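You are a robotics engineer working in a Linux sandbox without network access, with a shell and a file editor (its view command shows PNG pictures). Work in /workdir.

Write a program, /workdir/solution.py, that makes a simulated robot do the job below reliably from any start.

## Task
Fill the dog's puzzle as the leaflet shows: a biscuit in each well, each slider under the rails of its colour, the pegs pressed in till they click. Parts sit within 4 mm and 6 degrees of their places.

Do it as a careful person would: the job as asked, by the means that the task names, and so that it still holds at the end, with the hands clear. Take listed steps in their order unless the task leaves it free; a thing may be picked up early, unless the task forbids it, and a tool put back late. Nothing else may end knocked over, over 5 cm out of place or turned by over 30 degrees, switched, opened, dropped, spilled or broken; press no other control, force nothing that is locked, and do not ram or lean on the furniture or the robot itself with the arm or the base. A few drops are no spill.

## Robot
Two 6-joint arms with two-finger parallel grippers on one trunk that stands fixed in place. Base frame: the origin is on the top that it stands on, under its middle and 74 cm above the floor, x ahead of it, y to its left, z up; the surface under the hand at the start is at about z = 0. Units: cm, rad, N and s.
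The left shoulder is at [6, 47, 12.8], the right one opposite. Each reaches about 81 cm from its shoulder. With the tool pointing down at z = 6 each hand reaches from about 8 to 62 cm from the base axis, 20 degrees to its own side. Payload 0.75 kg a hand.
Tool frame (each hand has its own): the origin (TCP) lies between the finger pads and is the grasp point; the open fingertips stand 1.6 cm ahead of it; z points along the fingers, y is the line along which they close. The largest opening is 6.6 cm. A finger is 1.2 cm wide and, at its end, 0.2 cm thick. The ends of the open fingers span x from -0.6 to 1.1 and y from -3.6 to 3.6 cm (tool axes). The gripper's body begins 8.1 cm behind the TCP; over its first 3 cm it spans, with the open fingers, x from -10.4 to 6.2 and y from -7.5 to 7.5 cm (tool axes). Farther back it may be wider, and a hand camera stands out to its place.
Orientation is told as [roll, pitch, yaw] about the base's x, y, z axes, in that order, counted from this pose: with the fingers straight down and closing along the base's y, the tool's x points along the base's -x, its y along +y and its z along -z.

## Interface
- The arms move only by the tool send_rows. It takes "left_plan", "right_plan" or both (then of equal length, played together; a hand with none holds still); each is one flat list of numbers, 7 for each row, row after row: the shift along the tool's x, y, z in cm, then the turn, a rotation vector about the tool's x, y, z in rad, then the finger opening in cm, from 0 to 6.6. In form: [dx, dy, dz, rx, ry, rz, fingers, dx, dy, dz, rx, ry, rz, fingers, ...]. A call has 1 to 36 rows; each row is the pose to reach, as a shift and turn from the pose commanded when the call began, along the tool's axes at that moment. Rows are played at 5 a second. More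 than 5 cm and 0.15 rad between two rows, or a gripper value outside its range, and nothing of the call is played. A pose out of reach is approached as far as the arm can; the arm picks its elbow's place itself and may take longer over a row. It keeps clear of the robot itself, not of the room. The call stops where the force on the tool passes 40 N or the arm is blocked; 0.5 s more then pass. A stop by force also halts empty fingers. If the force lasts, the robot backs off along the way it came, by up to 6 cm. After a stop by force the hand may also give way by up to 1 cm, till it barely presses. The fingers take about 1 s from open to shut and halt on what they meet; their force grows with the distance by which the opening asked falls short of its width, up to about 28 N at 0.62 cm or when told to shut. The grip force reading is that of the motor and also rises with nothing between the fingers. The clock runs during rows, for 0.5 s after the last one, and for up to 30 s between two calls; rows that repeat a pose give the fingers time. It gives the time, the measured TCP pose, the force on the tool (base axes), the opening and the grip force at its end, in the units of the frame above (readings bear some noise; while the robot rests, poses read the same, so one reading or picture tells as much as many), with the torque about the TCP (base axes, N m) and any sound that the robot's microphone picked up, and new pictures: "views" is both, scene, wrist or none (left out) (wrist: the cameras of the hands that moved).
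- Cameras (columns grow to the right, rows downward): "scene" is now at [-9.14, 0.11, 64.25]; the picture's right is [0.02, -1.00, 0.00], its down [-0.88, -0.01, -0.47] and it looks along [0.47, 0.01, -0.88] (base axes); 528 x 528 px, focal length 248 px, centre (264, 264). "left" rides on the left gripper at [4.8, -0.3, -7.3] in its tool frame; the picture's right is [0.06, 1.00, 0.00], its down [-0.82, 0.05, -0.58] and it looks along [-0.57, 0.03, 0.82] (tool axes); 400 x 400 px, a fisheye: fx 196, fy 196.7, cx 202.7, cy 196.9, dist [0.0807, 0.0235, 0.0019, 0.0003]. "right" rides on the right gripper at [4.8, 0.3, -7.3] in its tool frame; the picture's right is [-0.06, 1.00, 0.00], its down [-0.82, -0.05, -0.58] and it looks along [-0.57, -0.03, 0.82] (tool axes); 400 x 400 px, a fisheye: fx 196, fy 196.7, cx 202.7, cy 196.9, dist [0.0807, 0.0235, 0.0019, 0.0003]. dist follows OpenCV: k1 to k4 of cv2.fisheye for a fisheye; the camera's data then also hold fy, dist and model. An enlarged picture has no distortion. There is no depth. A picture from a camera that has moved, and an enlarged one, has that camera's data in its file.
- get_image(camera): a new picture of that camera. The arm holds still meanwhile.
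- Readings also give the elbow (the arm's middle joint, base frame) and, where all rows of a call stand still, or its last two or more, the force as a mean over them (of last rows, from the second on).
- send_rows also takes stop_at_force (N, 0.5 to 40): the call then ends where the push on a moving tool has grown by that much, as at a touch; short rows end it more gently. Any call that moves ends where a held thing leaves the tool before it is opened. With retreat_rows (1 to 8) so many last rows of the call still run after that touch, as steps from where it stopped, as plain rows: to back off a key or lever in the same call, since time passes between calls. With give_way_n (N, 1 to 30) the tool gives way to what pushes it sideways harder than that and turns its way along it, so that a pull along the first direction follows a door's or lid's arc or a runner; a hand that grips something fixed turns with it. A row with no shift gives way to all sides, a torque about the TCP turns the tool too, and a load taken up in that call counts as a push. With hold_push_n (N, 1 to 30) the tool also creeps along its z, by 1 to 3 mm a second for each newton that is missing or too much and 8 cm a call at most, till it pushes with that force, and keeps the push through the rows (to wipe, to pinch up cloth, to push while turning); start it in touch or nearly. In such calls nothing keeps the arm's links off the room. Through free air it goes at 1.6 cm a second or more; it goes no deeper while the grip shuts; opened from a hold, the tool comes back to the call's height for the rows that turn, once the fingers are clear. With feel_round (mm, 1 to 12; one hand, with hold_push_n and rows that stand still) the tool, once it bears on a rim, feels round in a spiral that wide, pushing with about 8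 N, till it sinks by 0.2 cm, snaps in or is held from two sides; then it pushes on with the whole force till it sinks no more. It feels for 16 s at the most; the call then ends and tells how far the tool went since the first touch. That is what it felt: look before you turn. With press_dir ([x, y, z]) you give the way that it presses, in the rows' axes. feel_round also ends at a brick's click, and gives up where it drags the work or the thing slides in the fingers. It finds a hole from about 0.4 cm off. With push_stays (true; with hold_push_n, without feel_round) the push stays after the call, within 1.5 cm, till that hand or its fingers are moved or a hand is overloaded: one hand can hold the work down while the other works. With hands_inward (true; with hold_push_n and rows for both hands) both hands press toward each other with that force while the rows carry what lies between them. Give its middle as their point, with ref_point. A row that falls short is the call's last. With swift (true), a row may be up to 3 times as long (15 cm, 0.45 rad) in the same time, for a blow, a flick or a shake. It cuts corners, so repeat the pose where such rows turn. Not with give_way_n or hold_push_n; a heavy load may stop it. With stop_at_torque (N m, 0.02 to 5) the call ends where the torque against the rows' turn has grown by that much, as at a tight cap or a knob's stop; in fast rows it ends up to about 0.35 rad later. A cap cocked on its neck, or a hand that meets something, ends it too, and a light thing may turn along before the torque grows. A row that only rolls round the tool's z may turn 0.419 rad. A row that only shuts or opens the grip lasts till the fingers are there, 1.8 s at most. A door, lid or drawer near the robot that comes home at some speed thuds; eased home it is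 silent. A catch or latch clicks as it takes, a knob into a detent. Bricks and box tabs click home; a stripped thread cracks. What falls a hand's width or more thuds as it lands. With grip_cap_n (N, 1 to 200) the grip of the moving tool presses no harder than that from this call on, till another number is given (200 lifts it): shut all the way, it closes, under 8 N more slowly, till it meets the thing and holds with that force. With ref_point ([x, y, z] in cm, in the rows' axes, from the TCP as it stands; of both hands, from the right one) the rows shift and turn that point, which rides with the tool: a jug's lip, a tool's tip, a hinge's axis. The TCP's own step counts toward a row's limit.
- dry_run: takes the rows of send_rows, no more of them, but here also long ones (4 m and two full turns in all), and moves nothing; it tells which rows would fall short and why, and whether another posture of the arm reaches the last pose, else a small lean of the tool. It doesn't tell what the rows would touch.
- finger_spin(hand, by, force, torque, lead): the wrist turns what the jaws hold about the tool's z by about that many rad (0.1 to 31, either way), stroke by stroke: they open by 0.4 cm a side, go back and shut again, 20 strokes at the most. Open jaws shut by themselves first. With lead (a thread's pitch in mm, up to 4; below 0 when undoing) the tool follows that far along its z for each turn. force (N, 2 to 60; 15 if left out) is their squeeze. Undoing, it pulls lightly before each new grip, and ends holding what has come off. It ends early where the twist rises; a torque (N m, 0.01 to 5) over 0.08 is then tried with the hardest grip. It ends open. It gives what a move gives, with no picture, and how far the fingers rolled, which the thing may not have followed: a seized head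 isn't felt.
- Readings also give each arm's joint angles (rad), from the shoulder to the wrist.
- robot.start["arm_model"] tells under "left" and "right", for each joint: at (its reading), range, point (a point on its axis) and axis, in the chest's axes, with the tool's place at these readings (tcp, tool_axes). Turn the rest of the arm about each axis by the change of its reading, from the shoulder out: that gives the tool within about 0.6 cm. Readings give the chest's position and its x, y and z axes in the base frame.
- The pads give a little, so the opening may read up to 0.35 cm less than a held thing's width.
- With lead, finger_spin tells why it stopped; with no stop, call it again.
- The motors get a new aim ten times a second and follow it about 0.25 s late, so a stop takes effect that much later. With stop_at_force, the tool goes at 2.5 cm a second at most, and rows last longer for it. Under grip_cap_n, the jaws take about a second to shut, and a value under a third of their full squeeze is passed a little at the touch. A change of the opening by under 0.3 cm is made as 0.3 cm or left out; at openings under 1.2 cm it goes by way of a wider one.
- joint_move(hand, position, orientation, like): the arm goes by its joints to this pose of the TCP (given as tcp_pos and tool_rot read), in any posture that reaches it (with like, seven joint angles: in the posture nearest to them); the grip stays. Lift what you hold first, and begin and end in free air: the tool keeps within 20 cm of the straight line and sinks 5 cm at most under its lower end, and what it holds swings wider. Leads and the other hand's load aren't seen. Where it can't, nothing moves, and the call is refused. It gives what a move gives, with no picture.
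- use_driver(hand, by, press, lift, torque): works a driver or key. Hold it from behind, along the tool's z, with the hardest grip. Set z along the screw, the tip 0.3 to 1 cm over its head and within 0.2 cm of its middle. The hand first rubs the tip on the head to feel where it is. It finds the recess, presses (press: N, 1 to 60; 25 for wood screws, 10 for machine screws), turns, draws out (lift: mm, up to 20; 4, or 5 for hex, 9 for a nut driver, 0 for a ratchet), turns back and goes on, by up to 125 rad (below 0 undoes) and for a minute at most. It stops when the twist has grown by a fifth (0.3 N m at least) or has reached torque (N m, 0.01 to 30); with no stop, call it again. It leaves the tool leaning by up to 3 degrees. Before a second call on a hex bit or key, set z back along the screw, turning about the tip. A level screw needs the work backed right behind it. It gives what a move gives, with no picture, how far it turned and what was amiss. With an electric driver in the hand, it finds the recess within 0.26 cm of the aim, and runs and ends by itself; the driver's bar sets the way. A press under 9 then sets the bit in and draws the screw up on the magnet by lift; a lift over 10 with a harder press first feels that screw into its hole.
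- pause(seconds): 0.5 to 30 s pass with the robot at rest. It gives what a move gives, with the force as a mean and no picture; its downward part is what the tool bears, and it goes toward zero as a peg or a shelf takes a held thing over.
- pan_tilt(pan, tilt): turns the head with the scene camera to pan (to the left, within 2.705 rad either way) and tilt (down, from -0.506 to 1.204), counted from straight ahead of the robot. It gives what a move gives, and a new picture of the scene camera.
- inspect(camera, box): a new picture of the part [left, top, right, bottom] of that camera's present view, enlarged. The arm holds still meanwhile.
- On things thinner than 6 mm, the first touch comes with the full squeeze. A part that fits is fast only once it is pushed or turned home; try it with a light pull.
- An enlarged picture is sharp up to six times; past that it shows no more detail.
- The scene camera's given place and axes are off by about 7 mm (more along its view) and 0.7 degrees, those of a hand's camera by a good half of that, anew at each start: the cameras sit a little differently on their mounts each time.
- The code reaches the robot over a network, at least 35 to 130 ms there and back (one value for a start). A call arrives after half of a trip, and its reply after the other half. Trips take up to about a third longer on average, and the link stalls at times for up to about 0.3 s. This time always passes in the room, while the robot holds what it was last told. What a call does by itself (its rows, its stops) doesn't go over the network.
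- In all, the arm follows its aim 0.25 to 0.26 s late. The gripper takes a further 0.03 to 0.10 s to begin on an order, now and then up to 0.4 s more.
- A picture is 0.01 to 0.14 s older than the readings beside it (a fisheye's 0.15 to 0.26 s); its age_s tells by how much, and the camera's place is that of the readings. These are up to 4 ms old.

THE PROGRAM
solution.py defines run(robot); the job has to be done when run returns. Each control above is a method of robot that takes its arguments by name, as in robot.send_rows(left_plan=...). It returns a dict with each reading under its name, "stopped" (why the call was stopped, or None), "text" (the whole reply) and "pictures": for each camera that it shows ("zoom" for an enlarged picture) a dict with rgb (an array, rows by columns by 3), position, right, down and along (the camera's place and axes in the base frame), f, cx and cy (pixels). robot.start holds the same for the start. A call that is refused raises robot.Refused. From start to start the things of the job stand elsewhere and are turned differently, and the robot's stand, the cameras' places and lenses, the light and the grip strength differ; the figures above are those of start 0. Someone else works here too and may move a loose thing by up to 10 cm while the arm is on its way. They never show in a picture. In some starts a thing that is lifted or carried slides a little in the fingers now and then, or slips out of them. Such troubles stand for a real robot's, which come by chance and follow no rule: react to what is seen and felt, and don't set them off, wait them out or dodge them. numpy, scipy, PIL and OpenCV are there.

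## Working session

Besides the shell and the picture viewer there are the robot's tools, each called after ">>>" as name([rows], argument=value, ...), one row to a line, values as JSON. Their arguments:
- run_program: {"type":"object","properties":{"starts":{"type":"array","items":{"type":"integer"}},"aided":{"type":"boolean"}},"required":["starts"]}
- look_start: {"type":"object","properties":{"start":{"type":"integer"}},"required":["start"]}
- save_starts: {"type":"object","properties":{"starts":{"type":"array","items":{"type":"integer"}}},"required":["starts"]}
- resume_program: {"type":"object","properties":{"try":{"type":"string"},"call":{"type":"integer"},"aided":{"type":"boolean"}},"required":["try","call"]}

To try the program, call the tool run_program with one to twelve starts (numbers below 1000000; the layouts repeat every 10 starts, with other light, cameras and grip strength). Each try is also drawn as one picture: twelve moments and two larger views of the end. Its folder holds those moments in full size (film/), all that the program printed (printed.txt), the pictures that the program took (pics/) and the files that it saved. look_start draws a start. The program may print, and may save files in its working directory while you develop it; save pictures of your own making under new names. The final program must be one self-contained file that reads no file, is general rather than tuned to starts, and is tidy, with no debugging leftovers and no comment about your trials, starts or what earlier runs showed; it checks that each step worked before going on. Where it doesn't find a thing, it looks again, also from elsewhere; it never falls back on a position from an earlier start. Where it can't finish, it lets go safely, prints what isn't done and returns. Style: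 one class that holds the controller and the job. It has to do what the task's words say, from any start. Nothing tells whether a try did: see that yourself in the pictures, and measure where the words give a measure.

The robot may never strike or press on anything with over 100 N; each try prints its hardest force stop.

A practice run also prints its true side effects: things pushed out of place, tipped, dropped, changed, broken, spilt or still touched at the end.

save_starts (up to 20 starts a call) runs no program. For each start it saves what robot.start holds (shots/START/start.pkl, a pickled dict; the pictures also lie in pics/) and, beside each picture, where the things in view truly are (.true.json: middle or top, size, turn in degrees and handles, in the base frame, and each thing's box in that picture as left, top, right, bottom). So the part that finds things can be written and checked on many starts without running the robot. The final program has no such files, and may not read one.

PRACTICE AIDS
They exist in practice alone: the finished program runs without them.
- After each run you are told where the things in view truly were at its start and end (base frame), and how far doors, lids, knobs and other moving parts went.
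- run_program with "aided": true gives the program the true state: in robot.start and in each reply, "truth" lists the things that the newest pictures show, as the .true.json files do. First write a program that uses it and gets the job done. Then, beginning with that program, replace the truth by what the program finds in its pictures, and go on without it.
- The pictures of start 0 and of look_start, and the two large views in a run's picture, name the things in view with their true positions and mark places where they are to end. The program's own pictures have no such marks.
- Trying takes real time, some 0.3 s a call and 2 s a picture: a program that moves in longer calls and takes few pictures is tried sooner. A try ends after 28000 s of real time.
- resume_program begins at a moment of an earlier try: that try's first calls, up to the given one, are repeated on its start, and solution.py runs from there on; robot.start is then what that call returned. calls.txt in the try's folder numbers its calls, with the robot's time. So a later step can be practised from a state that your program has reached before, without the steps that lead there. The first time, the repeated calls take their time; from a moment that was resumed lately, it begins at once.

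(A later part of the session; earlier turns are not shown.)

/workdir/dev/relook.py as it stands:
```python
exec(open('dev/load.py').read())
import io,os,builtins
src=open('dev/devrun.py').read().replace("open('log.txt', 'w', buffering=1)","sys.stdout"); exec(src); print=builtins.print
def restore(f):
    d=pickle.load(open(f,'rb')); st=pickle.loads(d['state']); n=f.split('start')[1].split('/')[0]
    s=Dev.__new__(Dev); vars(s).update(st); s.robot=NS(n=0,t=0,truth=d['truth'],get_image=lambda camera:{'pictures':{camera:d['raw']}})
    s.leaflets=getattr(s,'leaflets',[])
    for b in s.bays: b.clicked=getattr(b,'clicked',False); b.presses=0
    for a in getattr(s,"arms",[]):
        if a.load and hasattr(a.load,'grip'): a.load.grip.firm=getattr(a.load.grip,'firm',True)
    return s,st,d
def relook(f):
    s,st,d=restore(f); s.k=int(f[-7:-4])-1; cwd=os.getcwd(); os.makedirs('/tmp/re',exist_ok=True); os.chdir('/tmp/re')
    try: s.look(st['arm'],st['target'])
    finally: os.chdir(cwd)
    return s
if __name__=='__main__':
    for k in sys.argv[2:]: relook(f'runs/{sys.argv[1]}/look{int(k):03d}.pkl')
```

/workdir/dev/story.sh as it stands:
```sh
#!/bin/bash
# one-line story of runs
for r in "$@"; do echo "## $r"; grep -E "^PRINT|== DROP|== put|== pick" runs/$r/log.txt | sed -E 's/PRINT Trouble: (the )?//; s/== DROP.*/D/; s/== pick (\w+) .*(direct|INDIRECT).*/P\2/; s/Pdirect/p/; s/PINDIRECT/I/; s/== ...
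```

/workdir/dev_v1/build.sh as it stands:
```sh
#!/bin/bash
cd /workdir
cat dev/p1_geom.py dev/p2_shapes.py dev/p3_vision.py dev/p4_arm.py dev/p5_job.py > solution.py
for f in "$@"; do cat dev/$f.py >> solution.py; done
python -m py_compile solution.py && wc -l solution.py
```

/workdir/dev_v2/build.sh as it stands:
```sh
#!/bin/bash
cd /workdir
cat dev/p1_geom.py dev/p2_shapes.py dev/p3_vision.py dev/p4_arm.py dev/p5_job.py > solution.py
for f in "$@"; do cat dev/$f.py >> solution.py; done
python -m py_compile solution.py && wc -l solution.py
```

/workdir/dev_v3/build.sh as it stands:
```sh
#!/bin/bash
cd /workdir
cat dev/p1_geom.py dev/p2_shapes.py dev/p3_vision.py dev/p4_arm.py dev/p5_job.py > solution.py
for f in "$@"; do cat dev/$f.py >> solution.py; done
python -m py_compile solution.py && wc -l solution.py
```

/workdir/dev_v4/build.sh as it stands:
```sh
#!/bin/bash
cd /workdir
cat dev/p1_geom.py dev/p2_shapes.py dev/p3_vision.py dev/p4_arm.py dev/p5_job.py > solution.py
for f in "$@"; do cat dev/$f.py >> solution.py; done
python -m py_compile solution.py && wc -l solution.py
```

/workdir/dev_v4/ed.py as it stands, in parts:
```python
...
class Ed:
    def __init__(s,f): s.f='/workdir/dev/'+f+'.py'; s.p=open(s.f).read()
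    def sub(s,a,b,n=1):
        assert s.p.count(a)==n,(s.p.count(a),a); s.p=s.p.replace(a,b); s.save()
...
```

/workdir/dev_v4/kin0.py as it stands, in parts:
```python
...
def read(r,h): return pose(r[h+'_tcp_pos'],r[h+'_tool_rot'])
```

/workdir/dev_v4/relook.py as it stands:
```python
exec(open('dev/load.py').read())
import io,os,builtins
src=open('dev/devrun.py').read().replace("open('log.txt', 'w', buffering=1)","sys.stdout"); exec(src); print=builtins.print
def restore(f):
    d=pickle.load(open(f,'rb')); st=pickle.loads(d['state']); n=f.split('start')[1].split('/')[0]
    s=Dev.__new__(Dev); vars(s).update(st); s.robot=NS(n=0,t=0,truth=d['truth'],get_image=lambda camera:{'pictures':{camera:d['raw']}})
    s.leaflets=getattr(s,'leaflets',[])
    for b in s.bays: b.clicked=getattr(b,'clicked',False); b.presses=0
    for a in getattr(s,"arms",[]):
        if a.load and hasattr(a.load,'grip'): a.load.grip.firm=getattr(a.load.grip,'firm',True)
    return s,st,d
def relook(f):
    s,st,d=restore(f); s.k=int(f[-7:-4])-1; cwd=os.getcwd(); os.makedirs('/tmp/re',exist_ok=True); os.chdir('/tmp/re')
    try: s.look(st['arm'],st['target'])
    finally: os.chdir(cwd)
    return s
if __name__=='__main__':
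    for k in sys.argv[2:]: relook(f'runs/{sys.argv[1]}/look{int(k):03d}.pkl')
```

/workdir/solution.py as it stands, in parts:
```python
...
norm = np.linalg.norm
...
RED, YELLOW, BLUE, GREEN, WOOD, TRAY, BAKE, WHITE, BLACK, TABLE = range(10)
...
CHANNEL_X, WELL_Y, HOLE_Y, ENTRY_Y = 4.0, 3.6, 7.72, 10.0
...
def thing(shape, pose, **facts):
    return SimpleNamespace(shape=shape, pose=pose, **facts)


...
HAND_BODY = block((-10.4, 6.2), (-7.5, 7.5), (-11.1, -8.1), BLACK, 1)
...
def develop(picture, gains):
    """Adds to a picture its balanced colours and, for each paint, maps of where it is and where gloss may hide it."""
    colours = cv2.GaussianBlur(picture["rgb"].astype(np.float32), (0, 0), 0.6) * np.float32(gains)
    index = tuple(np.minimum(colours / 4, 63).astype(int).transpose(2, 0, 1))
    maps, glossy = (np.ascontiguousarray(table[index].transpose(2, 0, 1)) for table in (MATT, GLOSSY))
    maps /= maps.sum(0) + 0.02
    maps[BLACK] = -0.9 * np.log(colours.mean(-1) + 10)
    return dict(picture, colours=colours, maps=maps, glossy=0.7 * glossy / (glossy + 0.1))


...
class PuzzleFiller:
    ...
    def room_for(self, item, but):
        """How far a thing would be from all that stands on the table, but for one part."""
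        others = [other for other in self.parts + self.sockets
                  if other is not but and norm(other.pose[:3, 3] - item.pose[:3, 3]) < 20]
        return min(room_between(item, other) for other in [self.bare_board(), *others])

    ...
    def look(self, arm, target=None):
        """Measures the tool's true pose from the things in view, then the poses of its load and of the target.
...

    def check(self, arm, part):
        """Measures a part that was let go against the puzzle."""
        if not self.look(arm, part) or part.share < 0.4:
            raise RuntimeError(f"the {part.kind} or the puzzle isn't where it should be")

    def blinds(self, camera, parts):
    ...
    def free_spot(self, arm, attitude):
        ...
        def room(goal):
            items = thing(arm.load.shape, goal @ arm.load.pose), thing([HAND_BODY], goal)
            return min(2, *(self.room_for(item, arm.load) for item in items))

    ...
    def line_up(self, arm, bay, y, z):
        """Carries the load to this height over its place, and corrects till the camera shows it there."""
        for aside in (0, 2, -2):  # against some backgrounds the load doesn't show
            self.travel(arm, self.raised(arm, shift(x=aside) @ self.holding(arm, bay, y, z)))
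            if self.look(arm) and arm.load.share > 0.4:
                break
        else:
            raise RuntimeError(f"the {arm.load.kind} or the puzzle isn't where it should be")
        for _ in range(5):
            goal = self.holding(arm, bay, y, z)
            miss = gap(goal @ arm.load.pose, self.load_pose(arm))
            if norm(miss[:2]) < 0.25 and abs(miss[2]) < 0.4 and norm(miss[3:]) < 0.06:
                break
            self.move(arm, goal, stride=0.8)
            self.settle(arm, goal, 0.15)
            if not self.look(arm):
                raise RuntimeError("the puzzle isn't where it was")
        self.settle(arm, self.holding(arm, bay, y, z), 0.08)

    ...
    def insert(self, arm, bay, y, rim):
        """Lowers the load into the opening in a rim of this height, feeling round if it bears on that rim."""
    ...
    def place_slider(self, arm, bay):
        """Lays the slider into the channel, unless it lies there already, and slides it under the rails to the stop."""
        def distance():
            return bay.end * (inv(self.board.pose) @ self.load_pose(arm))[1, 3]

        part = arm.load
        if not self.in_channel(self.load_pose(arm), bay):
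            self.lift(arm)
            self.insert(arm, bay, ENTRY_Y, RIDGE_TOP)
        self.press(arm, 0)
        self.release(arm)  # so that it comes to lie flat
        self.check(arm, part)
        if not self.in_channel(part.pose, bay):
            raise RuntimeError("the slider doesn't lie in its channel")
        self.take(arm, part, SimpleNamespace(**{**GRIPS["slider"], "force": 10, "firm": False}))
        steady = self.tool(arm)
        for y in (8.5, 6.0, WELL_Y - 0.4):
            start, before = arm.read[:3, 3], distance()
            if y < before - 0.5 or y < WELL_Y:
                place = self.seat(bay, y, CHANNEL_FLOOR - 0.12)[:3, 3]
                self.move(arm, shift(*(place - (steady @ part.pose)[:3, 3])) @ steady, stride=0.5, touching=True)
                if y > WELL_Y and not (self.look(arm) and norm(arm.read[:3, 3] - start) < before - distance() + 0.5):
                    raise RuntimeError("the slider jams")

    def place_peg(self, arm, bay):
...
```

```bash
cd /workdir && mkdir -p dev_v7 && cp dev/p*.py solution.py dev_v7/ && python - <<'EOF'
import sys; sys.path.insert(0,'/workdir/dev')
from ed import Ed
e=Ed('p3_vision')
e.sub('''    """Adds to a picture its balanced colours and, for each paint, maps of where it is and where gloss may hide it."""''',
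'''    """Adds to a picture its balanced colours and two maps for each paint: where it is, and where it may be in glare."""''')
e.sub('''    maps[BLACK] = -0.9 * np.log(colours.mean(-1) + 10)
    return dict(picture, colours=colours, maps=maps, glossy=0.7 * glossy / (glossy + 0.1))''',
'''    glossy = 0.7 * glossy / (glossy + 0.1)
    brightness = 0.9 * np.log(1 + colours.mean(-1) / 10)
    pale = np.clip(2.6 * (maps[BAKE] + maps[TABLE]) - maps[WOOD], 0, 1)
    maps[BLACK], glossy[BAKE] = -brightness, pale * brightness  # a biscuit is brighter than the shadow round it
    return dict(picture, colours=colours, maps=maps, glossy=glossy)''')
e=Ed('p5_job')
e.sub('''            items = thing(arm.load.shape, goal @ arm.load.pose), thing([HAND_BODY], goal)
            return min(2, *(self.room_for(item, arm.load) for item in items))''',
'''            load, hand = thing(arm.load.shape, goal @ arm.load.pose), thing([HAND_BODY], goal)
            return min(2, self.room_for(load, arm.load), 3 * self.room_for(hand, arm.load))''')
e.sub('''    def check(self, arm, part):
        """Measures a part that was let go against the puzzle."""
        if not self.look(arm, part) or part.share < 0.4:
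            raise RuntimeError(f"the {part.kind} or the puzzle isn't where it should be")
''','''    def check(self, arm, part=None):
        """Measures the hand, and any part that it has let go, against the puzzle."""
        if not self.look(arm, part):
            raise RuntimeError("the puzzle doesn't show where it was")
        if part and part.share < 0.4:
            raise RuntimeError(f"the {part.kind} doesn't show where it was let go")
''')
e.sub('''            if not self.look(arm):
                raise RuntimeError("the puzzle isn't where it was")
''','''            self.check(arm)
''')
e.sub('''                if y > WELL_Y and not (self.look(arm) and norm(arm.read[:3, 3] - start) < before - distance() + 0.5):
                    raise RuntimeError("the slider jams")
''','''                if y > WELL_Y:
                    self.check(arm)
                    if norm(arm.read[:3, 3] - start) > before - distance() + 0.5:
                        raise RuntimeError("the slider jams")
''')
EOF
cat dev/ed.py; dev/build.sh; awk 'length>120{print FILENAME": "FNR}' solution.py; python dev/relook.py 032_start5163 21 27 2>&1 | cut -c1-300; diff dev_v7/solution.py solution.py
```

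```text
import re
class Ed:
    def __init__(s,f): s.f='/workdir/dev/'+f+'.py'; s.p=open(s.f).read()
    def sub(s,a,b,n=1):
        assert s.p.count(a)==n,(s.p.count(a),a); s.p=s.p.replace(a,b); s.save()
    def method(s,name,text):
        """replace a method or function by name"""
        m=re.search(r'^( *)def '+name+r'\(.*?(?=^\1(?:def |# ---)|^(?:def |class |# ---)|\Z)',s.p,re.S|re.M); assert m,name
        tail=re.search(r'\n*\Z',m.group(0)).group(0)
        s.p=s.p[:m.start()]+(text.strip('\n')+tail if text.strip() else '')+s.p[m.end():]; s.save()
    def save(s): open(s.f,'w').write(s.p)
1560 solution.py
look 21 #0 right corr [-0.07  0.02  0.06] [-0.2 -0.6  0.1] all 0.79/291 brd 0.79 | load 0.88 w=1.13 hand [-0.13  0.    2.15] -19.9 at [-4.18 -3.59  6.6 ] yaw 0.4 lean [-0.1  1.1] | est-true [-0.12  0.05 -0.16] z [6.8, 8.1] tyaw 1 tilt 0
look 27 #0 right corr [-0.12  0.04 -0.  ] [ 0.1  0.4 -0.1] all 0.70/95 brd 0.71 | biscuit 0.77 at [-12.97 -21.03  -0.15] yaw -74.5 lean [0.1 0.1] | est-true [-0.2   0.15 -0.21] z [0.0, 1.3] tyaw -75 tilt 0
339c339
<     """Adds to a picture its balanced colours and, for each paint, maps of where it is and where gloss may hide it."""
---
>     """Adds to a picture its balanced colours and two maps for each paint: where it is, and where it may be in glare."""
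344,345c344,348
<     maps[BLACK] = -0.9 * np.log(colours.mean(-1) + 10)
<     return dict(picture, colours=colours, maps=maps, glossy=0.7 * glossy / (glossy + 0.1))
---
>     glossy = 0.7 * glossy / (glossy + 0.1)
>     brightness = 0.9 * np.log(1 + colours.mean(-1) / 10)
>     pale = np.clip(2.6 * (maps[BAKE] + maps[TABLE]) - maps[WOOD], 0, 1)
>     maps[BLACK], glossy[BAKE] = -brightness, pale * brightness  # a biscuit is brighter than the shadow round it
>     return dict(picture, colours=colours, maps=maps, glossy=glossy)
1162,1165c1165,1170
<     def check(self, arm, part):
<         """Measures a part that was let go against the puzzle."""
<         if not self.look(arm, part) or part.share < 0.4:
<             raise RuntimeError(f"the {part.kind} or the puzzle isn't where it should be")
---
>     def check(self, arm, part=None):
>         """Measures the hand, and any part that it has let go, against the puzzle."""
>         if not self.look(arm, part):
>             raise RuntimeError("the puzzle doesn't show where it was")
>         if part and part.share < 0.4:
>             raise RuntimeError(f"the {part.kind} doesn't show where it was let go")
1355,1356c1360,1361
<             items = thing(arm.load.shape, goal @ arm.load.pose), thing([HAND_BODY], goal)
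<             return min(2, *(self.room_for(item, arm.load) for item in items))
---
>             load, hand = thing(arm.load.shape, goal @ arm.load.pose), thing([HAND_BODY], goal)
>             return min(2, self.room_for(load, arm.load), 3 * self.room_for(hand, arm.load))
1403,1404c1408
<             if not self.look(arm):
<                 raise RuntimeError("the puzzle isn't where it was")
---
>             self.check(arm)
1455,1456c1459,1462
<                 if y > WELL_Y and not (self.look(arm) and norm(arm.read[:3, 3] - start) < before - distance() + 0.5):
<                     raise RuntimeError("the slider jams")
---
>                 if y > WELL_Y:
>                     self.check(arm)
>                     if norm(arm.read[:3, 3] - start) > before - distance() + 0.5:
>                         raise RuntimeError("the slider jams")
```

```bash
cd /workdir && sed -i 's/^SEED = .*/SEED = 11/; s/^DROPS = .*/DROPS = dict(biscuit=2, slider=1, peg=1)/' dev/xdrop.py && dev/build.sh devrun xdrop
```

```text
1703 solution.py
```

>>> run_program(starts=[5163,101,102,104,105,106,107,108], aided=true)

```text
start 5163: the program ran to its end; ended at 410 s after 310 calls; force stops 0; side effects: none; picture: runs/033_start5163/film.png
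truly, at the start (base frame, cm): dog puzzle board middle [15.8, -1.0, 1.7], turned -88.0 degrees; bone biscuit middle [15.6, -20.2, 1.6], turned 5.0 degrees; red slider middle [15.0, 21.9, 2.4], turned -90.0 degrees; bone biscuit middle [15.6, -25.1, 1.6], turned -5.0 degrees; yellow slider middle [15.0, 31.5, 2.4], turned -90.0 degrees; bone biscuit middle [15.6, -30.0, 1.6], turned 5.0 degrees; blue slider middle [24.0, 21.9, 2.4], turned -90.0 degrees; bone biscuit middle [15.7, -34.9, 1.6], turned -5.0 degrees; green slider middle [24.0, 31.5, 2.4], turned -90.0 degrees; locking peg middle [23.4, -23.4, 3.5], turned -90.0 degrees; locking peg middle [23.4, -31.4, 3.5], turned -90.0 degrees; locking peg middle [29.9, -23.4, 3.5], turned -90.0 degrees; locking peg middle [29.9, -31.4, 3.5], turned -90.0 degrees; leaflet middle [45.2, -37.5, 13.3], turned -90.0 degrees; biscuit board middle [22.4, -27.4, 1.1], turned -90.0 degrees; slider board middle [19.5, 26.7, 0.5], turned -90.0 degrees
truly, at the end (base frame, cm): dog puzzle board middle [15.8, -1.0, 1.7], turned -88.0 degrees; bone biscuit middle [16.8, -16.0, 0.7], turned 13.0 degrees; red slider middle [15.0, 21.9, 2.4], turned -90.0 degrees; bone biscuit middle [19.6, 2.7, 1.4], turned 92.0 degrees; yellow slider middle [15.0, 31.5, 2.4], turned -90.0 degrees; bone biscuit middle [11.7, 2.5, 1.4], turned 92.0 degrees; blue slider middle [24.0, 21.9, 2.4], turned -90.0 degrees; bone biscuit middle [19.9, -4.5, 1.4], turned 92.0 degrees; green slider middle [24.0, 31.5, 2.4], turned -90.0 degrees; locking peg middle [23.4, -23.4, 3.5], turned -90.0 degrees; locking peg middle [23.4, -31.4, 3.5], turned -90.0 degrees; locking peg middle [29.9, -23.4, 3.5], turned -90.0 degrees; locking peg middle [29.9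, -31.4, 3.5], turned -90.0 degrees; leaflet middle [45.2, -37.5, 13.3], turned -90.0 degrees; biscuit board middle [22.4, -27.4, 1.1], turned -90.0 degrees; slider board middle [19.5, 26.7, 0.5], turned -90.0 degrees
Not done: 1 of the biscuits, 4 of the sliders, 4 of the pegs

start 101: the program ran to its end; ended at 720 s after 490 calls; force stops 0; side effects: none; picture: runs/033_start101/film.png
truly, at the start (base frame, cm): dog puzzle board middle [20.7, 0.8, 1.7], turned -85.0 degrees; bone biscuit middle [19.1, -19.6, 1.6], turned 5.0 degrees; red slider middle [20.0, 21.9, 2.4], turned -90.0 degrees; bone biscuit middle [19.1, -24.5, 1.6], turned -5.0 degrees; yellow slider middle [20.0, 31.5, 2.4], turned -90.0 degrees; bone biscuit middle [19.1, -29.4, 1.6], turned 5.0 degrees; blue slider middle [29.0, 21.9, 2.4], turned -90.0 degrees; bone biscuit middle [19.2, -34.3, 1.6], turned -5.0 degrees; green slider middle [29.0, 31.5, 2.4], turned -90.0 degrees; locking peg middle [26.9, -22.9, 3.5], turned -90.0 degrees; locking peg middle [27.0, -30.9, 3.5], turned -90.0 degrees; locking peg middle [33.4, -22.8, 3.5], turned -90.0 degrees; locking peg middle [33.5, -30.8, 3.5], turned -90.0 degrees; leaflet middle [51.1, -39.6, 13.3], turned -93.0 degrees; biscuit board middle [25.9, -26.9, 1.1], turned -90.0 degrees; slider board middle [24.5, 26.7, 0.5], turned -90.0 degrees
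truly, at the end (base frame, cm): dog puzzle board middle [20.7, 1.3, 1.7], turned -84.0 degrees; red slider middle [24.3, 5.3, 3.9], turned -84.0 degrees; yellow slider middle [25.1, -1.9, 3.9], turned -84.0 degrees; blue slider middle [16.4, 4.5, 3.9], turned -84.0 degrees; green slider middle [17.2, -2.7, 3.9], turned -84.0 degrees; locking peg middle [23.9, 9.4, 3.3], turned -42.0 degrees; locking peg middle [25.5, -6.0, 3.3], turned -30.0 degrees; locking peg middle [16.0, 8.6, 3.3], turned -33.0 degrees; locking peg middle [17.5, -6.8, 3.3], turned 18.0 degrees; leaflet middle [51.1, -39.6, 13.3], turned -93.0 degrees; biscuit board middle [25.9, -26.9, 1.1], turned -90.0 degrees; slider board middle [24.5, 26.7, 0.5], turned -90.0 degrees
The puzzle is filled.

start 102: the program ran to its end; ended at 673 s after 460 calls; force stops 0; side effects: none; picture: runs/033_start102/film.png
truly, at the start (base frame, cm): dog puzzle board middle [25.5, 0.5, 1.7], turned -96.0 degrees; bone biscuit middle [20.1, -19.9, 1.6], turned -2.0 degrees; red slider middle [20.0, 21.9, 2.4], turned -90.0 degrees; bone biscuit middle [19.5, -24.7, 1.6], turned -12.0 degrees; yellow slider middle [20.0, 31.5, 2.4], turned -90.0 degrees; bone biscuit middle [19.0, -29.6, 1.6], turned -2.0 degrees; blue slider middle [29.0, 21.9, 2.4], turned -90.0 degrees; bone biscuit middle [18.4, -34.5, 1.6], turned -12.0 degrees; green slider middle [29.0, 31.5, 2.4], turned -90.0 degrees; locking peg middle [27.5, -24.0, 3.5], turned -97.0 degrees; locking peg middle [26.5, -32.0, 3.5], turned -97.0 degrees; locking peg middle [33.9, -24.8, 3.5], turned -97.0 degrees; locking peg middle [33.0, -32.7, 3.5], turned -97.0 degrees; biscuit board middle [26.0, -27.9, 1.1], turned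 -97.0 degrees; leaflet middle [52.8, -39.2, 13.3], turned -88.0 degrees; slider board middle [24.5, 26.7, 0.5], turned -90.0 degrees
truly, at the end (base frame, cm): dog puzzle board middle [25.4, 1.1, 1.7], turned -96.0 degrees; red slider middle [29.7, 4.3, 3.9], turned -96.0 degrees; yellow slider middle [29.0, -2.9, 3.9], turned -96.0 degrees; blue slider middle [21.7, 5.1, 3.9], turned -96.0 degrees; green slider middle [21.0, -2.1, 3.9], turned -96.0 degrees; locking peg middle [30.1, 8.3, 3.3], turned -62.0 degrees; locking peg middle [28.6, -7.0, 3.3], turned -47.0 degrees; locking peg middle [22.1, 9.2, 3.3], turned -60.0 degrees; locking peg middle [20.6, -6.3, 3.3], turned -17.0 degrees; biscuit board middle [26.0, -27.9, 1.1], turned -96.0 degrees; leaflet middle [52.8, -39.2, 13.3], turned -88.0 degrees; slider board middle [24.5, 26.7, 0.5], turned -90.0 degrees
The puzzle is filled.

start 104: the program ran to its end; ended at 1048 s after 438 calls; force stops 0; side effects: none; picture: runs/033_start104/film.png
truly, at the start (base frame, cm): dog puzzle board middle [25.3, -0.1, 1.7], turned -95.0 degrees; bone biscuit middle [21.3, -20.1, 1.6], turned -1.0 degrees; red slider middle [20.0, 21.9, 2.4], turned -90.0 degrees; bone biscuit middle [20.7, -25.0, 1.6], turned -11.0 degrees; yellow slider middle [20.0, 31.5, 2.4], turned -90.0 degrees; bone biscuit middle [20.2, -29.9, 1.6], turned -1.0 degrees; blue slider middle [29.0, 21.9, 2.4], turned -90.0 degrees; bone biscuit middle [19.7, -34.7, 1.6], turned -11.0 degrees; green slider middle [29.0, 31.5, 2.4], turned -90.0 degrees; locking peg middle [28.7, -24.2, 3.5], turned -96.0 degrees; locking peg middle [27.8, -32.2, 3.5], turned -96.0 degrees; locking peg middle [35.1, -24.9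, 3.5], turned -96.0 degrees; locking peg middle [34.3, -32.9, 3.5], turned -96.0 degrees; biscuit board middle [27.2, -28.1, 1.1], turned -96.0 degrees; slider board middle [24.5, 26.7, 0.5], turned -90.0 degrees; leaflet middle [52.9, -39.1, 13.3], turned -97.0 degrees
truly, at the end (base frame, cm): dog puzzle board middle [24.5, 0.1, 1.7], turned -93.0 degrees; bone biscuit middle [28.7, 3.3, 1.4], turned 85.0 degrees; red slider middle [20.0, 21.9, 2.4], turned -90.0 degrees; bone biscuit middle [19.9, 3.9, 1.7], turned 87.0 degrees; yellow slider middle [20.0, 31.5, 2.4], turned -90.0 degrees; bone biscuit middle [20.2, -29.9, 1.6], turned -1.0 degrees; blue slider middle [29.0, 21.9, 2.4], turned -90.0 degrees; bone biscuit middle [19.7, -34.7, 1.6], turned -11.0 degrees; green slider middle [29.0, 31.5, 2.4], turned -90.0 degrees; locking peg middle [28.7, -24.2, 3.5], turned -96.0 degrees; locking peg middle [27.8, -32.2, 3.5], turned -96.0 degrees; locking peg middle [35.1, -24.9, 3.5], turned -96.0 degrees; locking peg middle [34.3, -32.9, 3.5], turned -96.0 degrees; biscuit board middle [27.2, -28.1, 1.1], turned -96.0 degrees; leaflet middle [52.9, -39.1, 13.3], turned -97.0 degrees; slider board middle [24.5, 26.7, 0.5], turned -90.0 degrees
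Not done: 3 of the biscuits, 4 of the sliders, 4 of the pegs

start 105: the program ran to its end; ended at 701 s after 484 calls; force stops 0; side effects: none; picture: runs/033_start105/film.png
truly, at the start (base frame, cm): dog puzzle board middle [20.0, 0.3, 1.7], turned -88.0 degrees; bone biscuit middle [21.0, -20.2, 1.6], turned 0.0 degrees; red slider middle [18.4, 23.1, 2.4], turned -97.0 degrees; bone biscuit middle [20.6, -25.1, 1.6], turned -10.0 degrees; yellow slider middle [19.6, 32.6, 2.4], turned -97.0 degrees; bone biscuit middle [20.2, -30.0, 1.6], turned 0.0 degrees; blue slider middle [27.3, 22.0, 2.4], turned -97.0 degrees; bone biscuit middle [19.8, -34.9, 1.6], turned -10.0 degrees; green slider middle [28.5, 31.5, 2.4], turned -97.0 degrees; locking peg middle [28.5, -24.2, 3.5], turned -95.0 degrees; locking peg middle [27.9, -32.1, 3.5], turned -95.0 degrees; locking peg middle [35.0, -24.7, 3.5], turned -95.0 degrees; locking peg middle [34.3, -32.7, 3.5], turned -95.0 degrees; leaflet middle [55.4, -39.1, 13.3], turned -87.0 degrees; biscuit board middle [27.2, -28.1, 1.1], turned -95.0 degrees; slider board middle [23.5, 27.3, 0.5], turned -97.0 degrees
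truly, at the end (base frame, cm): dog puzzle board middle [20.0, 0.5, 1.7], turned -88.0 degrees; red slider middle [23.8, 4.3, 3.9], turned -88.0 degrees; yellow slider middle [24.1, -2.9, 3.9], turned -88.0 degrees; blue slider middle [15.9, 4.0, 3.9], turned -88.0 degrees; green slider middle [16.1, -3.2, 3.9], turned -88.0 degrees; locking peg middle [23.7, 8.4, 3.3], turned -49.0 degrees; locking peg middle [16.2, -7.4, 3.3], turned -66.0 degrees; locking peg middle [15.7, 8.1, 3.3], turned -40.0 degrees; locking peg middle [24.2, -7.1, 3.4], turned -30.0 degrees; biscuit board middle [27.2, -28.1, 1.1], turned -95.0 degrees; slider board middle [23.5, 27.3, 0.5], turned -97.0 degrees; leaflet middle [55.4, -39.1, 13.3], turned -87.0 degrees
The puzzle is filled.

start 106: the program ran to its end; ended at 775 s after 490 calls; force stops 0; side effects: none; picture: runs/033_start106/film.png
truly, at the start (base frame, cm): dog puzzle board middle [20.2, -0.2, 1.7], turned -81.0 degrees; bone biscuit middle [20.9, -20.0, 1.6], turned -3.0 degrees; red slider middle [20.0, 21.9, 2.4], turned -90.0 degrees; bone biscuit middle [20.3, -24.9, 1.6], turned -13.0 degrees; yellow slider middle [20.0, 31.5, 2.4], turned -90.0 degrees; bone biscuit middle [19.6, -29.7, 1.6], turned -3.0 degrees; blue slider middle [29.0, 21.9, 2.4], turned -90.0 degrees; bone biscuit middle [18.9, -34.6, 1.6], turned -13.0 degrees; green slider middle [29.0, 31.5, 2.4], turned -90.0 degrees; locking peg middle [28.2, -24.4, 3.5], turned -98.0 degrees; locking peg middle [27.1, -32.3, 3.5], turned -98.0 degrees; locking peg middle [34.7, -25.2, 3.5], turned -98.0 degrees; locking peg middle [33.6, -33.2, 3.5], turned -98.0 degrees; biscuit board middle [26.7, -28.2, 1.1], turned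 -98.0 degrees; slider board middle [24.5, 26.7, 0.5], turned -90.0 degrees; leaflet middle [55.8, -39.5, 13.3], turned -88.0 degrees
truly, at the end (base frame, cm): dog puzzle board middle [20.1, 0.4, 1.7], turned -81.0 degrees; red slider middle [23.5, 4.5, 3.9], turned -81.0 degrees; yellow slider middle [24.7, -2.6, 3.9], turned -82.0 degrees; blue slider middle [15.6, 3.3, 3.9], turned -81.0 degrees; green slider middle [16.7, -3.8, 3.9], turned -81.0 degrees; locking peg middle [22.9, 8.6, 3.3], turned -46.0 degrees; locking peg middle [25.2, -6.7, 3.3], turned -3.0 degrees; locking peg middle [15.1, 7.4, 3.3], turned -36.0 degrees; locking peg middle [17.3, -7.8, 3.3], turned -26.0 degrees; biscuit board middle [26.6, -28.2, 1.1], turned -98.0 degrees; slider board middle [24.5, 26.7, 0.5], turned -90.0 degrees; leaflet middle [55.8, -39.5, 13.3], turned -88.0 degrees
The puzzle is filled.

start 107: the program ran to its end; ended at 739 s after 473 calls; force stops 0; side effects: none; picture: runs/033_start107/film.png
truly, at the start (base frame, cm): dog puzzle board middle [25.2, 1.7, 1.7], turned -90.0 degrees; bone biscuit middle [20.7, -18.9, 1.6], turned 0.0 degrees; red slider middle [20.0, 21.9, 2.4], turned -90.0 degrees; bone biscuit middle [20.3, -23.7, 1.6], turned -10.0 degrees; yellow slider middle [20.0, 31.5, 2.4], turned -90.0 degrees; bone biscuit middle [19.8, -28.6, 1.6], turned 0.0 degrees; blue slider middle [29.0, 21.9, 2.4], turned -90.0 degrees; bone biscuit middle [19.4, -33.5, 1.6], turned -10.0 degrees; green slider middle [29.0, 31.5, 2.4], turned -90.0 degrees; locking peg middle [28.2, -22.8, 3.5], turned -95.0 degrees; locking peg middle [27.4, -30.8, 3.5], turned -95.0 degrees; locking peg middle [34.6, -23.4, 3.5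], turned -95.0 degrees; locking peg middle [33.9, -31.4, 3.5], turned -95.0 degrees; slider board middle [24.5, 26.7, 0.5], turned -90.0 degrees; biscuit board middle [26.8, -26.7, 1.1], turned -95.0 degrees; leaflet middle [51.4, -39.6, 13.3], turned -93.0 degrees
truly, at the end (base frame, cm): dog puzzle board middle [25.1, 2.0, 1.7], turned -90.0 degrees; red slider middle [29.1, 5.6, 3.9], turned -90.0 degrees; yellow slider middle [29.0, -1.6, 3.9], turned -90.0 degrees; blue slider middle [21.1, 5.6, 3.9], turned -90.0 degrees; green slider middle [21.1, -1.6, 3.9], turned -90.0 degrees; locking peg middle [29.0, 9.7, 3.3], turned -54.0 degrees; locking peg middle [29.1, -5.7, 3.3], turned -42.0 degrees; locking peg middle [21.0, 9.7, 3.3], turned 101.0 degrees; locking peg middle [21.1, -5.7, 3.3], turned -61.0 degrees; leaflet middle [51.4, -39.6, 13.3], turned -93.0 degrees; biscuit board middle [26.8, -26.7, 1.1], turned -95.0 degrees; slider board middle [24.5, 26.7, 0.5], turned -90.0 degrees
The puzzle is filled.

start 108: the program ran to its end; ended at 685 s after 451 calls; force stops 0; side effects: none; picture: runs/033_start108/film.png
truly, at the start (base frame, cm): dog puzzle board middle [21.5, 0.3, 1.7], turned -96.0 degrees; bone biscuit middle [18.5, -20.5, 1.6], turned 8.0 degrees; red slider middle [19.1, 22.9, 2.4], turned -94.0 degrees; bone biscuit middle [18.7, -25.4, 1.6], turned -2.0 degrees; yellow slider middle [19.8, 32.4, 2.4], turned -94.0 degrees; bone biscuit middle [18.9, -30.3, 1.6], turned 8.0 degrees; blue slider middle [28.1, 22.2, 2.4], turned -94.0 degrees; bone biscuit middle [19.1, -35.2, 1.6], turned -2.0 degrees; green slider middle [28.8, 31.8, 2.4], turned -94.0 degrees; locking peg middle [26.4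, -23.4, 3.5], turned -87.0 degrees; locking peg middle [26.8, -31.4, 3.5], turned -87.0 degrees; locking peg middle [32.9, -23.2, 3.5], turned -87.0 degrees; locking peg middle [33.3, -31.1, 3.5], turned -87.0 degrees; leaflet middle [51.8, -37.9, 13.3], turned -84.0 degrees; biscuit board middle [25.6, -27.5, 1.1], turned -87.0 degrees; slider board middle [23.9, 27.3, 0.5], turned -94.0 degrees
truly, at the end (base frame, cm): dog puzzle board middle [21.4, 0.3, 1.7], turned -96.0 degrees; red slider middle [25.8, 3.5, 3.9], turned -96.0 degrees; yellow slider middle [25.0, -3.6, 3.9], turned -96.0 degrees; blue slider middle [17.9, 4.3, 3.9], turned -96.0 degrees; green slider middle [17.1, -2.8, 3.9], turned -96.0 degrees; locking peg middle [26.2, 7.6, 3.3], turned -53.0 degrees; locking peg middle [24.6, -7.7, 3.4], turned -40.0 degrees; locking peg middle [18.2, 8.5, 3.3], turned -40.0 degrees; locking peg middle [16.7, -7.0, 3.3], turned -6.0 degrees; leaflet middle [51.8, -37.9, 13.3], turned -84.0 degrees; biscuit board middle [25.6, -27.5, 1.1], turned -87.0 degrees; slider board middle [23.9, 27.3, 0.5], turned -94.0 degrees
The puzzle is filled.
```

```bash
cd /workdir; dev/story.sh 033_start5163 033_start104 033_start101 033_start102 033_start105 033_start106 033_start107 033_start108; grep -E "^(PRINT|survey|== DROP|== pick|look)|identify|FALLEN" runs/033_start5163/log.txt | sed -n '20,60p' | cut -c1-260; ls runs/033_start5163 | grep view
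```

```text
## 033_start5163
p;DROP;p;DROP;p;p;p;no loose biscuit is to be seen;no loose biscuit is to be seen;no loose biscuit is to be seen;PRINT Not done: 1 of the biscuits, 4 of the sliders, 4 of th;
## 033_start104
p;p;DROP;p;DROP;I;fingers didn't get the biscuit;I;fingers didn't get the biscuit;I;fingers didn't get the biscuit;I;fingers didn't get the biscuit;I;biscuit isn't where it was;I;fingers didn't get the biscuit;I;biscuit isn't where it was;I;biscuit isn't where it was;I;fingers didn't get the biscuit;I;slip;I;fingers didn't get the biscuit;I;biscuit isn't where it was;I;fingers didn't get the biscuit;I;fingers didn't get the biscuit;I;biscuit isn't where it was;I;fingers didn't get the biscuit;I;slip;I;fingers didn't get the biscuit;I;slip;I;fingers didn't get the biscuit;I;fingers didn't get the biscuit;I;fingers didn't get the biscuit;I;fingers didn't get the biscuit;PRINT Not done: 3 of the biscuits, 4 of the sliders, 4 of th;
## 033_start101
p;DROP;p;p;p;p;DROP;p;p;DROP;p;p;p;p;p;p;p;p;DROP;I;put;I;put;p;PRINT The puzzle is filled.;
## 033_start102
p;p;p;p;DROP;p;DROP;p;p;p;DROP;p;p;p;p;p;p;p;DROP;I;put;p;PRINT The puzzle is filled.;
## 033_start105
p;p;p;DROP;p;DROP;p;p;p;p;DROP;p;p;p;p;p;p;DROP;p;I;put;p;PRINT The puzzle is filled.;
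## 033_start106
p;p;p;DROP;p;DROP;p;p;p;p;p;DROP;I;put;p;slider isn't where it was;p;slider isn't where it was;p;slider isn't where it was;p;p;p;p;p;DROP;p;p;PRINT The puzzle is filled.;
## 033_start107
p;p;p;biscuit isn't where it was;p;p;DROP;p;DROP;p;p;p;DROP;p;p;p;p;p;DROP;I;put;p;p;p;PRINT The puzzle is filled.;
## 033_start108
p;p;DROP;p;p;p;DROP;p;p;p;DROP;p;p;p;p;p;DROP;p;p;p;PRINT The puzzle is filled.;
look 17 #77 right corr [-0.04 -0.    0.02] [ 0.1 -0.2  0. ] all 0.74/371 brd 0.74 | load 0.92 w=1.13 hand [ 0.32 -0.    2.2 ] -0.7 at [4.02 3.55 4.55] yaw -0.5 lean [-0.1  0.1] | est-true [-0.01 -0.01 -0.01] z [4.5, 5.9] tyaw 0 tilt 1
look 18 #84 right corr [-0.01 -0.02  0.01] [-0.1 -0.  -0. ] all 0.76/407 brd 0.76 | biscuit 0.93 at [3.91 3.57 0.7 ] yaw 0.5 lean [0. 0.] | est-true [-0.11  0.01 -0.06] z [0.7, 2.0] tyaw 0 tilt 0
look 19 #86 right corr [ 0.02  0.03 -0.  ] [-0.2 -0.2 -0. ] all 0.72/180 brd 0.73 | biscuit 0.94 at [ -1.09 -28.96   0.91] yaw -86.5 lean [-0.  0.] | est-true [ 0.12  0.01 -0.05] z [0.9, 2.2] tyaw -87 tilt 0
== pick biscuit t=145.6 #87 direct z-axis [ 0.  0. -1.] y-axis [-0.1   0.99 -0.  ] open 2.16 room 1.95
look 20 #89 right corr [-0.02  0.05  0.03] [-0.   0.1  0.2] all 0.56/61 brd 0.00 | biscuit 0.97 at [ -1.12 -28.95   0.94] yaw -86.5 lean [0.2 0.1] | est-true [ 0.09  0.03 -0.02] z [0.9, 2.2] tyaw -87 tilt 0
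look 21 #95 right corr [-0.03 -0.03  0.  ] [ 0.1 -0.2 -0.1] all 0.80/396 brd 0.80 | load 0.93 w=1.15 hand [0.3  0.   2.27] -0.4 at [-4.04  3.47  6.12] yaw -0.3 lean [0.1 0.8] | est-true [-0.06 -0.06 -0.04] z [6.1, 7.5] tyaw 0 tilt 1
look 22 #97 right corr [ 0.01 -0.01  0.01] [-0.   0.1 -0. ] all 0.80/390 brd 0.80 | load 0.94 w=1.15 hand [ 0.29 -0.    2.25] -0.6 at [-4.02  3.62  4.53] yaw -0.2 lean [0.1 0.1] | est-true [-0.05 -0.12 -0.03] z [4.5, 5.8] tyaw 0 tilt 0
look 23 #104 right corr [-0.    0.01  0.  ] [-0. -0.  0.] all 0.80/424 brd 0.80 | biscuit 0.93 at [-4.05  3.55  0.7 ] yaw 0.4 lean [0. 0.] | est-true [-0.08 -0.09 -0.06] z [0.7, 2.0] tyaw 0 tilt 0
look 24 #106 right corr [ 0.07  0.09 -0.11] [0.1 0.1 0. ] all 0.73/120 brd 0.68 | biscuit 0.90 at [ -1.17 -33.78   0.81] yaw 83.3 lean [ 0.1 -0.1] | est-true [ 0.12  0.09 -0.15] z [0.9, 2.2] tyaw 83 tilt 0
== pick biscuit t=181.8 #186 direct z-axis [-0.32 -0.11 -0.94] y-axis [-0.32  0.95 -0.  ] open 3.36 room 0.65
look 25 #188 right corr [ 0.04 -0.03 -0.07] [-0.   0.1 -0. ] all 0.50/91 brd 0.00 | biscuit 0.98 at [ -1.09 -33.8    0.77] yaw 83.7 lean [ 0.2 -0.2] | est-true [ 0.19  0.07 -0.19] z [0.9, 2.2] tyaw 83 tilt 0
look 26 #195 right corr [0.03 0.04 0.02] [-0.3  0.3  0. ] all 0.71/291 brd 0.71 | load 0.84 w=1.11 hand [-0.07  0.    2.07] -20.3 at [ 3.96 -3.63  6.91] yaw 0.4 lean [0.6 0.5] | est-true [-0.01  0.02 -0.05] z [6.9, 8.2] tyaw 0 tilt 0
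look 27 #199 right corr [-0.01 -0.01  0.01] [ 0.  -0.   0.1] all 0.74/273 brd 0.74 | load 0.85 w=1.11 hand [-0.08  0.    2.11] -20.1 at [ 3.91 -3.59  4.74] yaw 0.4 lean [0.2 0.3] | est-true [ 0.04  0.05 -0.02] z [4.8, 6.1] tyaw 0 tilt 0
look 28 #211 right corr [ 0.   -0.   -0.04] [ 0.1 -0.1 -0. ] all 0.77/346 brd 0.77 | biscuit 0.95 at [ 3.98 -3.65  0.7 ] yaw 0.5 lean [0. 0.] | est-true [ 0.   -0.01 -0.06] z [0.7, 2.0] tyaw 0 tilt 0
look 29 #218 left corr [-0.77  0.34  0.27] [-1.4  2.4 -2.2] all 0.70/367 brd 0.67
look 30 #220 left corr [ 0.47  0.22 -0.  ] [ 0.5 -0.4  0.1] all 0.66/469 brd 0.66
look 31 #222 left corr [-0.47 -0.25  0.11] [-0.   0.2 -0.3] all 0.71/70 brd 0.71
look 32 #224 left corr [-0.03  0.02 -0.04] [-0.1  0.  -0. ] all 0.75/365 brd 0.73
look 33 #226 left corr [-0.14 -0.01 -0.06] [-0.2 -0.  -0.1] all 0.81/168 brd 0.71
look 34 #228 left corr [0.   0.04 0.1 ] [-0.2  0.1  0.2] all 0.70/95 brd 0.32
look 35 #230 left corr [0.09 0.11 0.07] [-0.2  0.  -0. ] all 0.67/225 brd 0.67
look 36 #234 right corr [0. 0. 0.] [0. 0. 0.] all 0.00/0 brd 0.00
look 37 #236 right corr [-0.03  0.02  0.04] [-0.1 -0.2 -0.1] all 0.88/185 brd 0.88
look 38 #238 right corr [0.02 0.02 0.02] [ 0.1 -0.  -0.1] all 0.87/35 brd 0.90
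look 39 #240 right corr [-0.   -0.03 -0.13] [ 0.  -0.   0.1] all 0.88/89 brd 0.58
look 40 #242 right corr [ 0.11 -0.03  0.01] [ 0.2  0.1 -0.1] all 0.83/194 brd 0.83
PRINT Trouble: no loose biscuit is to be seen
survey 43 #253 board [15.7 -0.7] 2.5 wall 61.75 seated 3 s0 [-0.1 22.9  0.9] | s1 [ 0.2 32.5  0.9] | s2 [ 8.9 22.6  0.9] | s3 [ 9.2 32.2  0.9] | p [  6.8 -22.7   0.9] | p [  6.6 -30.6   0.9] | p [ 13.3 -22.8   0.9] | p [ 13.1 -30.8   0.9]
look 44 #255 left corr [-0.05 -0.04  0.01] [ 0.1 -0.1 -0.2] all 0.77/80 brd 0.77
look 45 #257 left corr [-0.01 -0.03 -0.09] [-0.1  0.1  0.1] all 0.76/364 brd 0.75
look 46 #259 left corr [-0.04 -0.    0.  ] [-0.1 -0.  -0.1] all 0.84/166 brd 0.76
look 47 #261 left corr [0.   0.02 0.01] [-0.1  0.1  0.2] all 0.70/90 brd 0.37
look 48 #263 left corr [0.05 0.05 0.05] [-0.1  0.1  0. ] all 0.65/220 brd 0.65
look 49 #267 right corr [0. 0. 0.] [0. 0. 0.] all 0.00/0 brd 0.00
look 50 #269 right corr [-0.07  0.02  0.  ] [-0.  -0.1  0.2] all 0.90/188 brd 0.90
look 51 #271 right corr [ 0.05  0.01 -0.02] [ 0.1 -0.  -0.1] all 0.85/36 brd 0.88
look 52 #273 right corr [-0.04 -0.01 -0.15] [-0.1  0.   0. ] all 0.89/84 brd 0.74
look 53 #275 right corr [ 0.09 -0.03  0.05] [ 0.1  0.1 -0. ] all 0.81/190 brd 0.81
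PRINT Trouble: no loose biscuit is to be seen
survey 56 #286 board [15.7 -0.7] 2.5 wall 61.75 seated 3 s0 [-0.1 22.9  0.9] | s1 [ 0.2 32.5  0.9] | s2 [ 8.9 22.6  0.9] | s3 [ 9.2 32.2  0.9] | p [  6.8 -22.7   0.9] | p [  6.6 -30.6   0.9] | p [ 13.3 -22.8   0.9] | p [ 13.1 -30.8   0.9]
look 57 #288 left corr [-0.05 -0.09  0.03] [ 0.1 -0.  -0.1] all 0.72/86 brd 0.72
view001.jpg
view001.pkl
view006.jpg
view006.pkl
view007.jpg
view007.pkl
view008.jpg
view008.pkl
view011.jpg
view011.pkl
view012.jpg
view012.pkl
view013.jpg
view013.pkl
view041.jpg
view041.pkl
view042.jpg
view042.pkl
view043.jpg
view043.pkl
view054.jpg
view054.pkl
view055.jpg
view055.pkl
view056.jpg
view056.pkl
```

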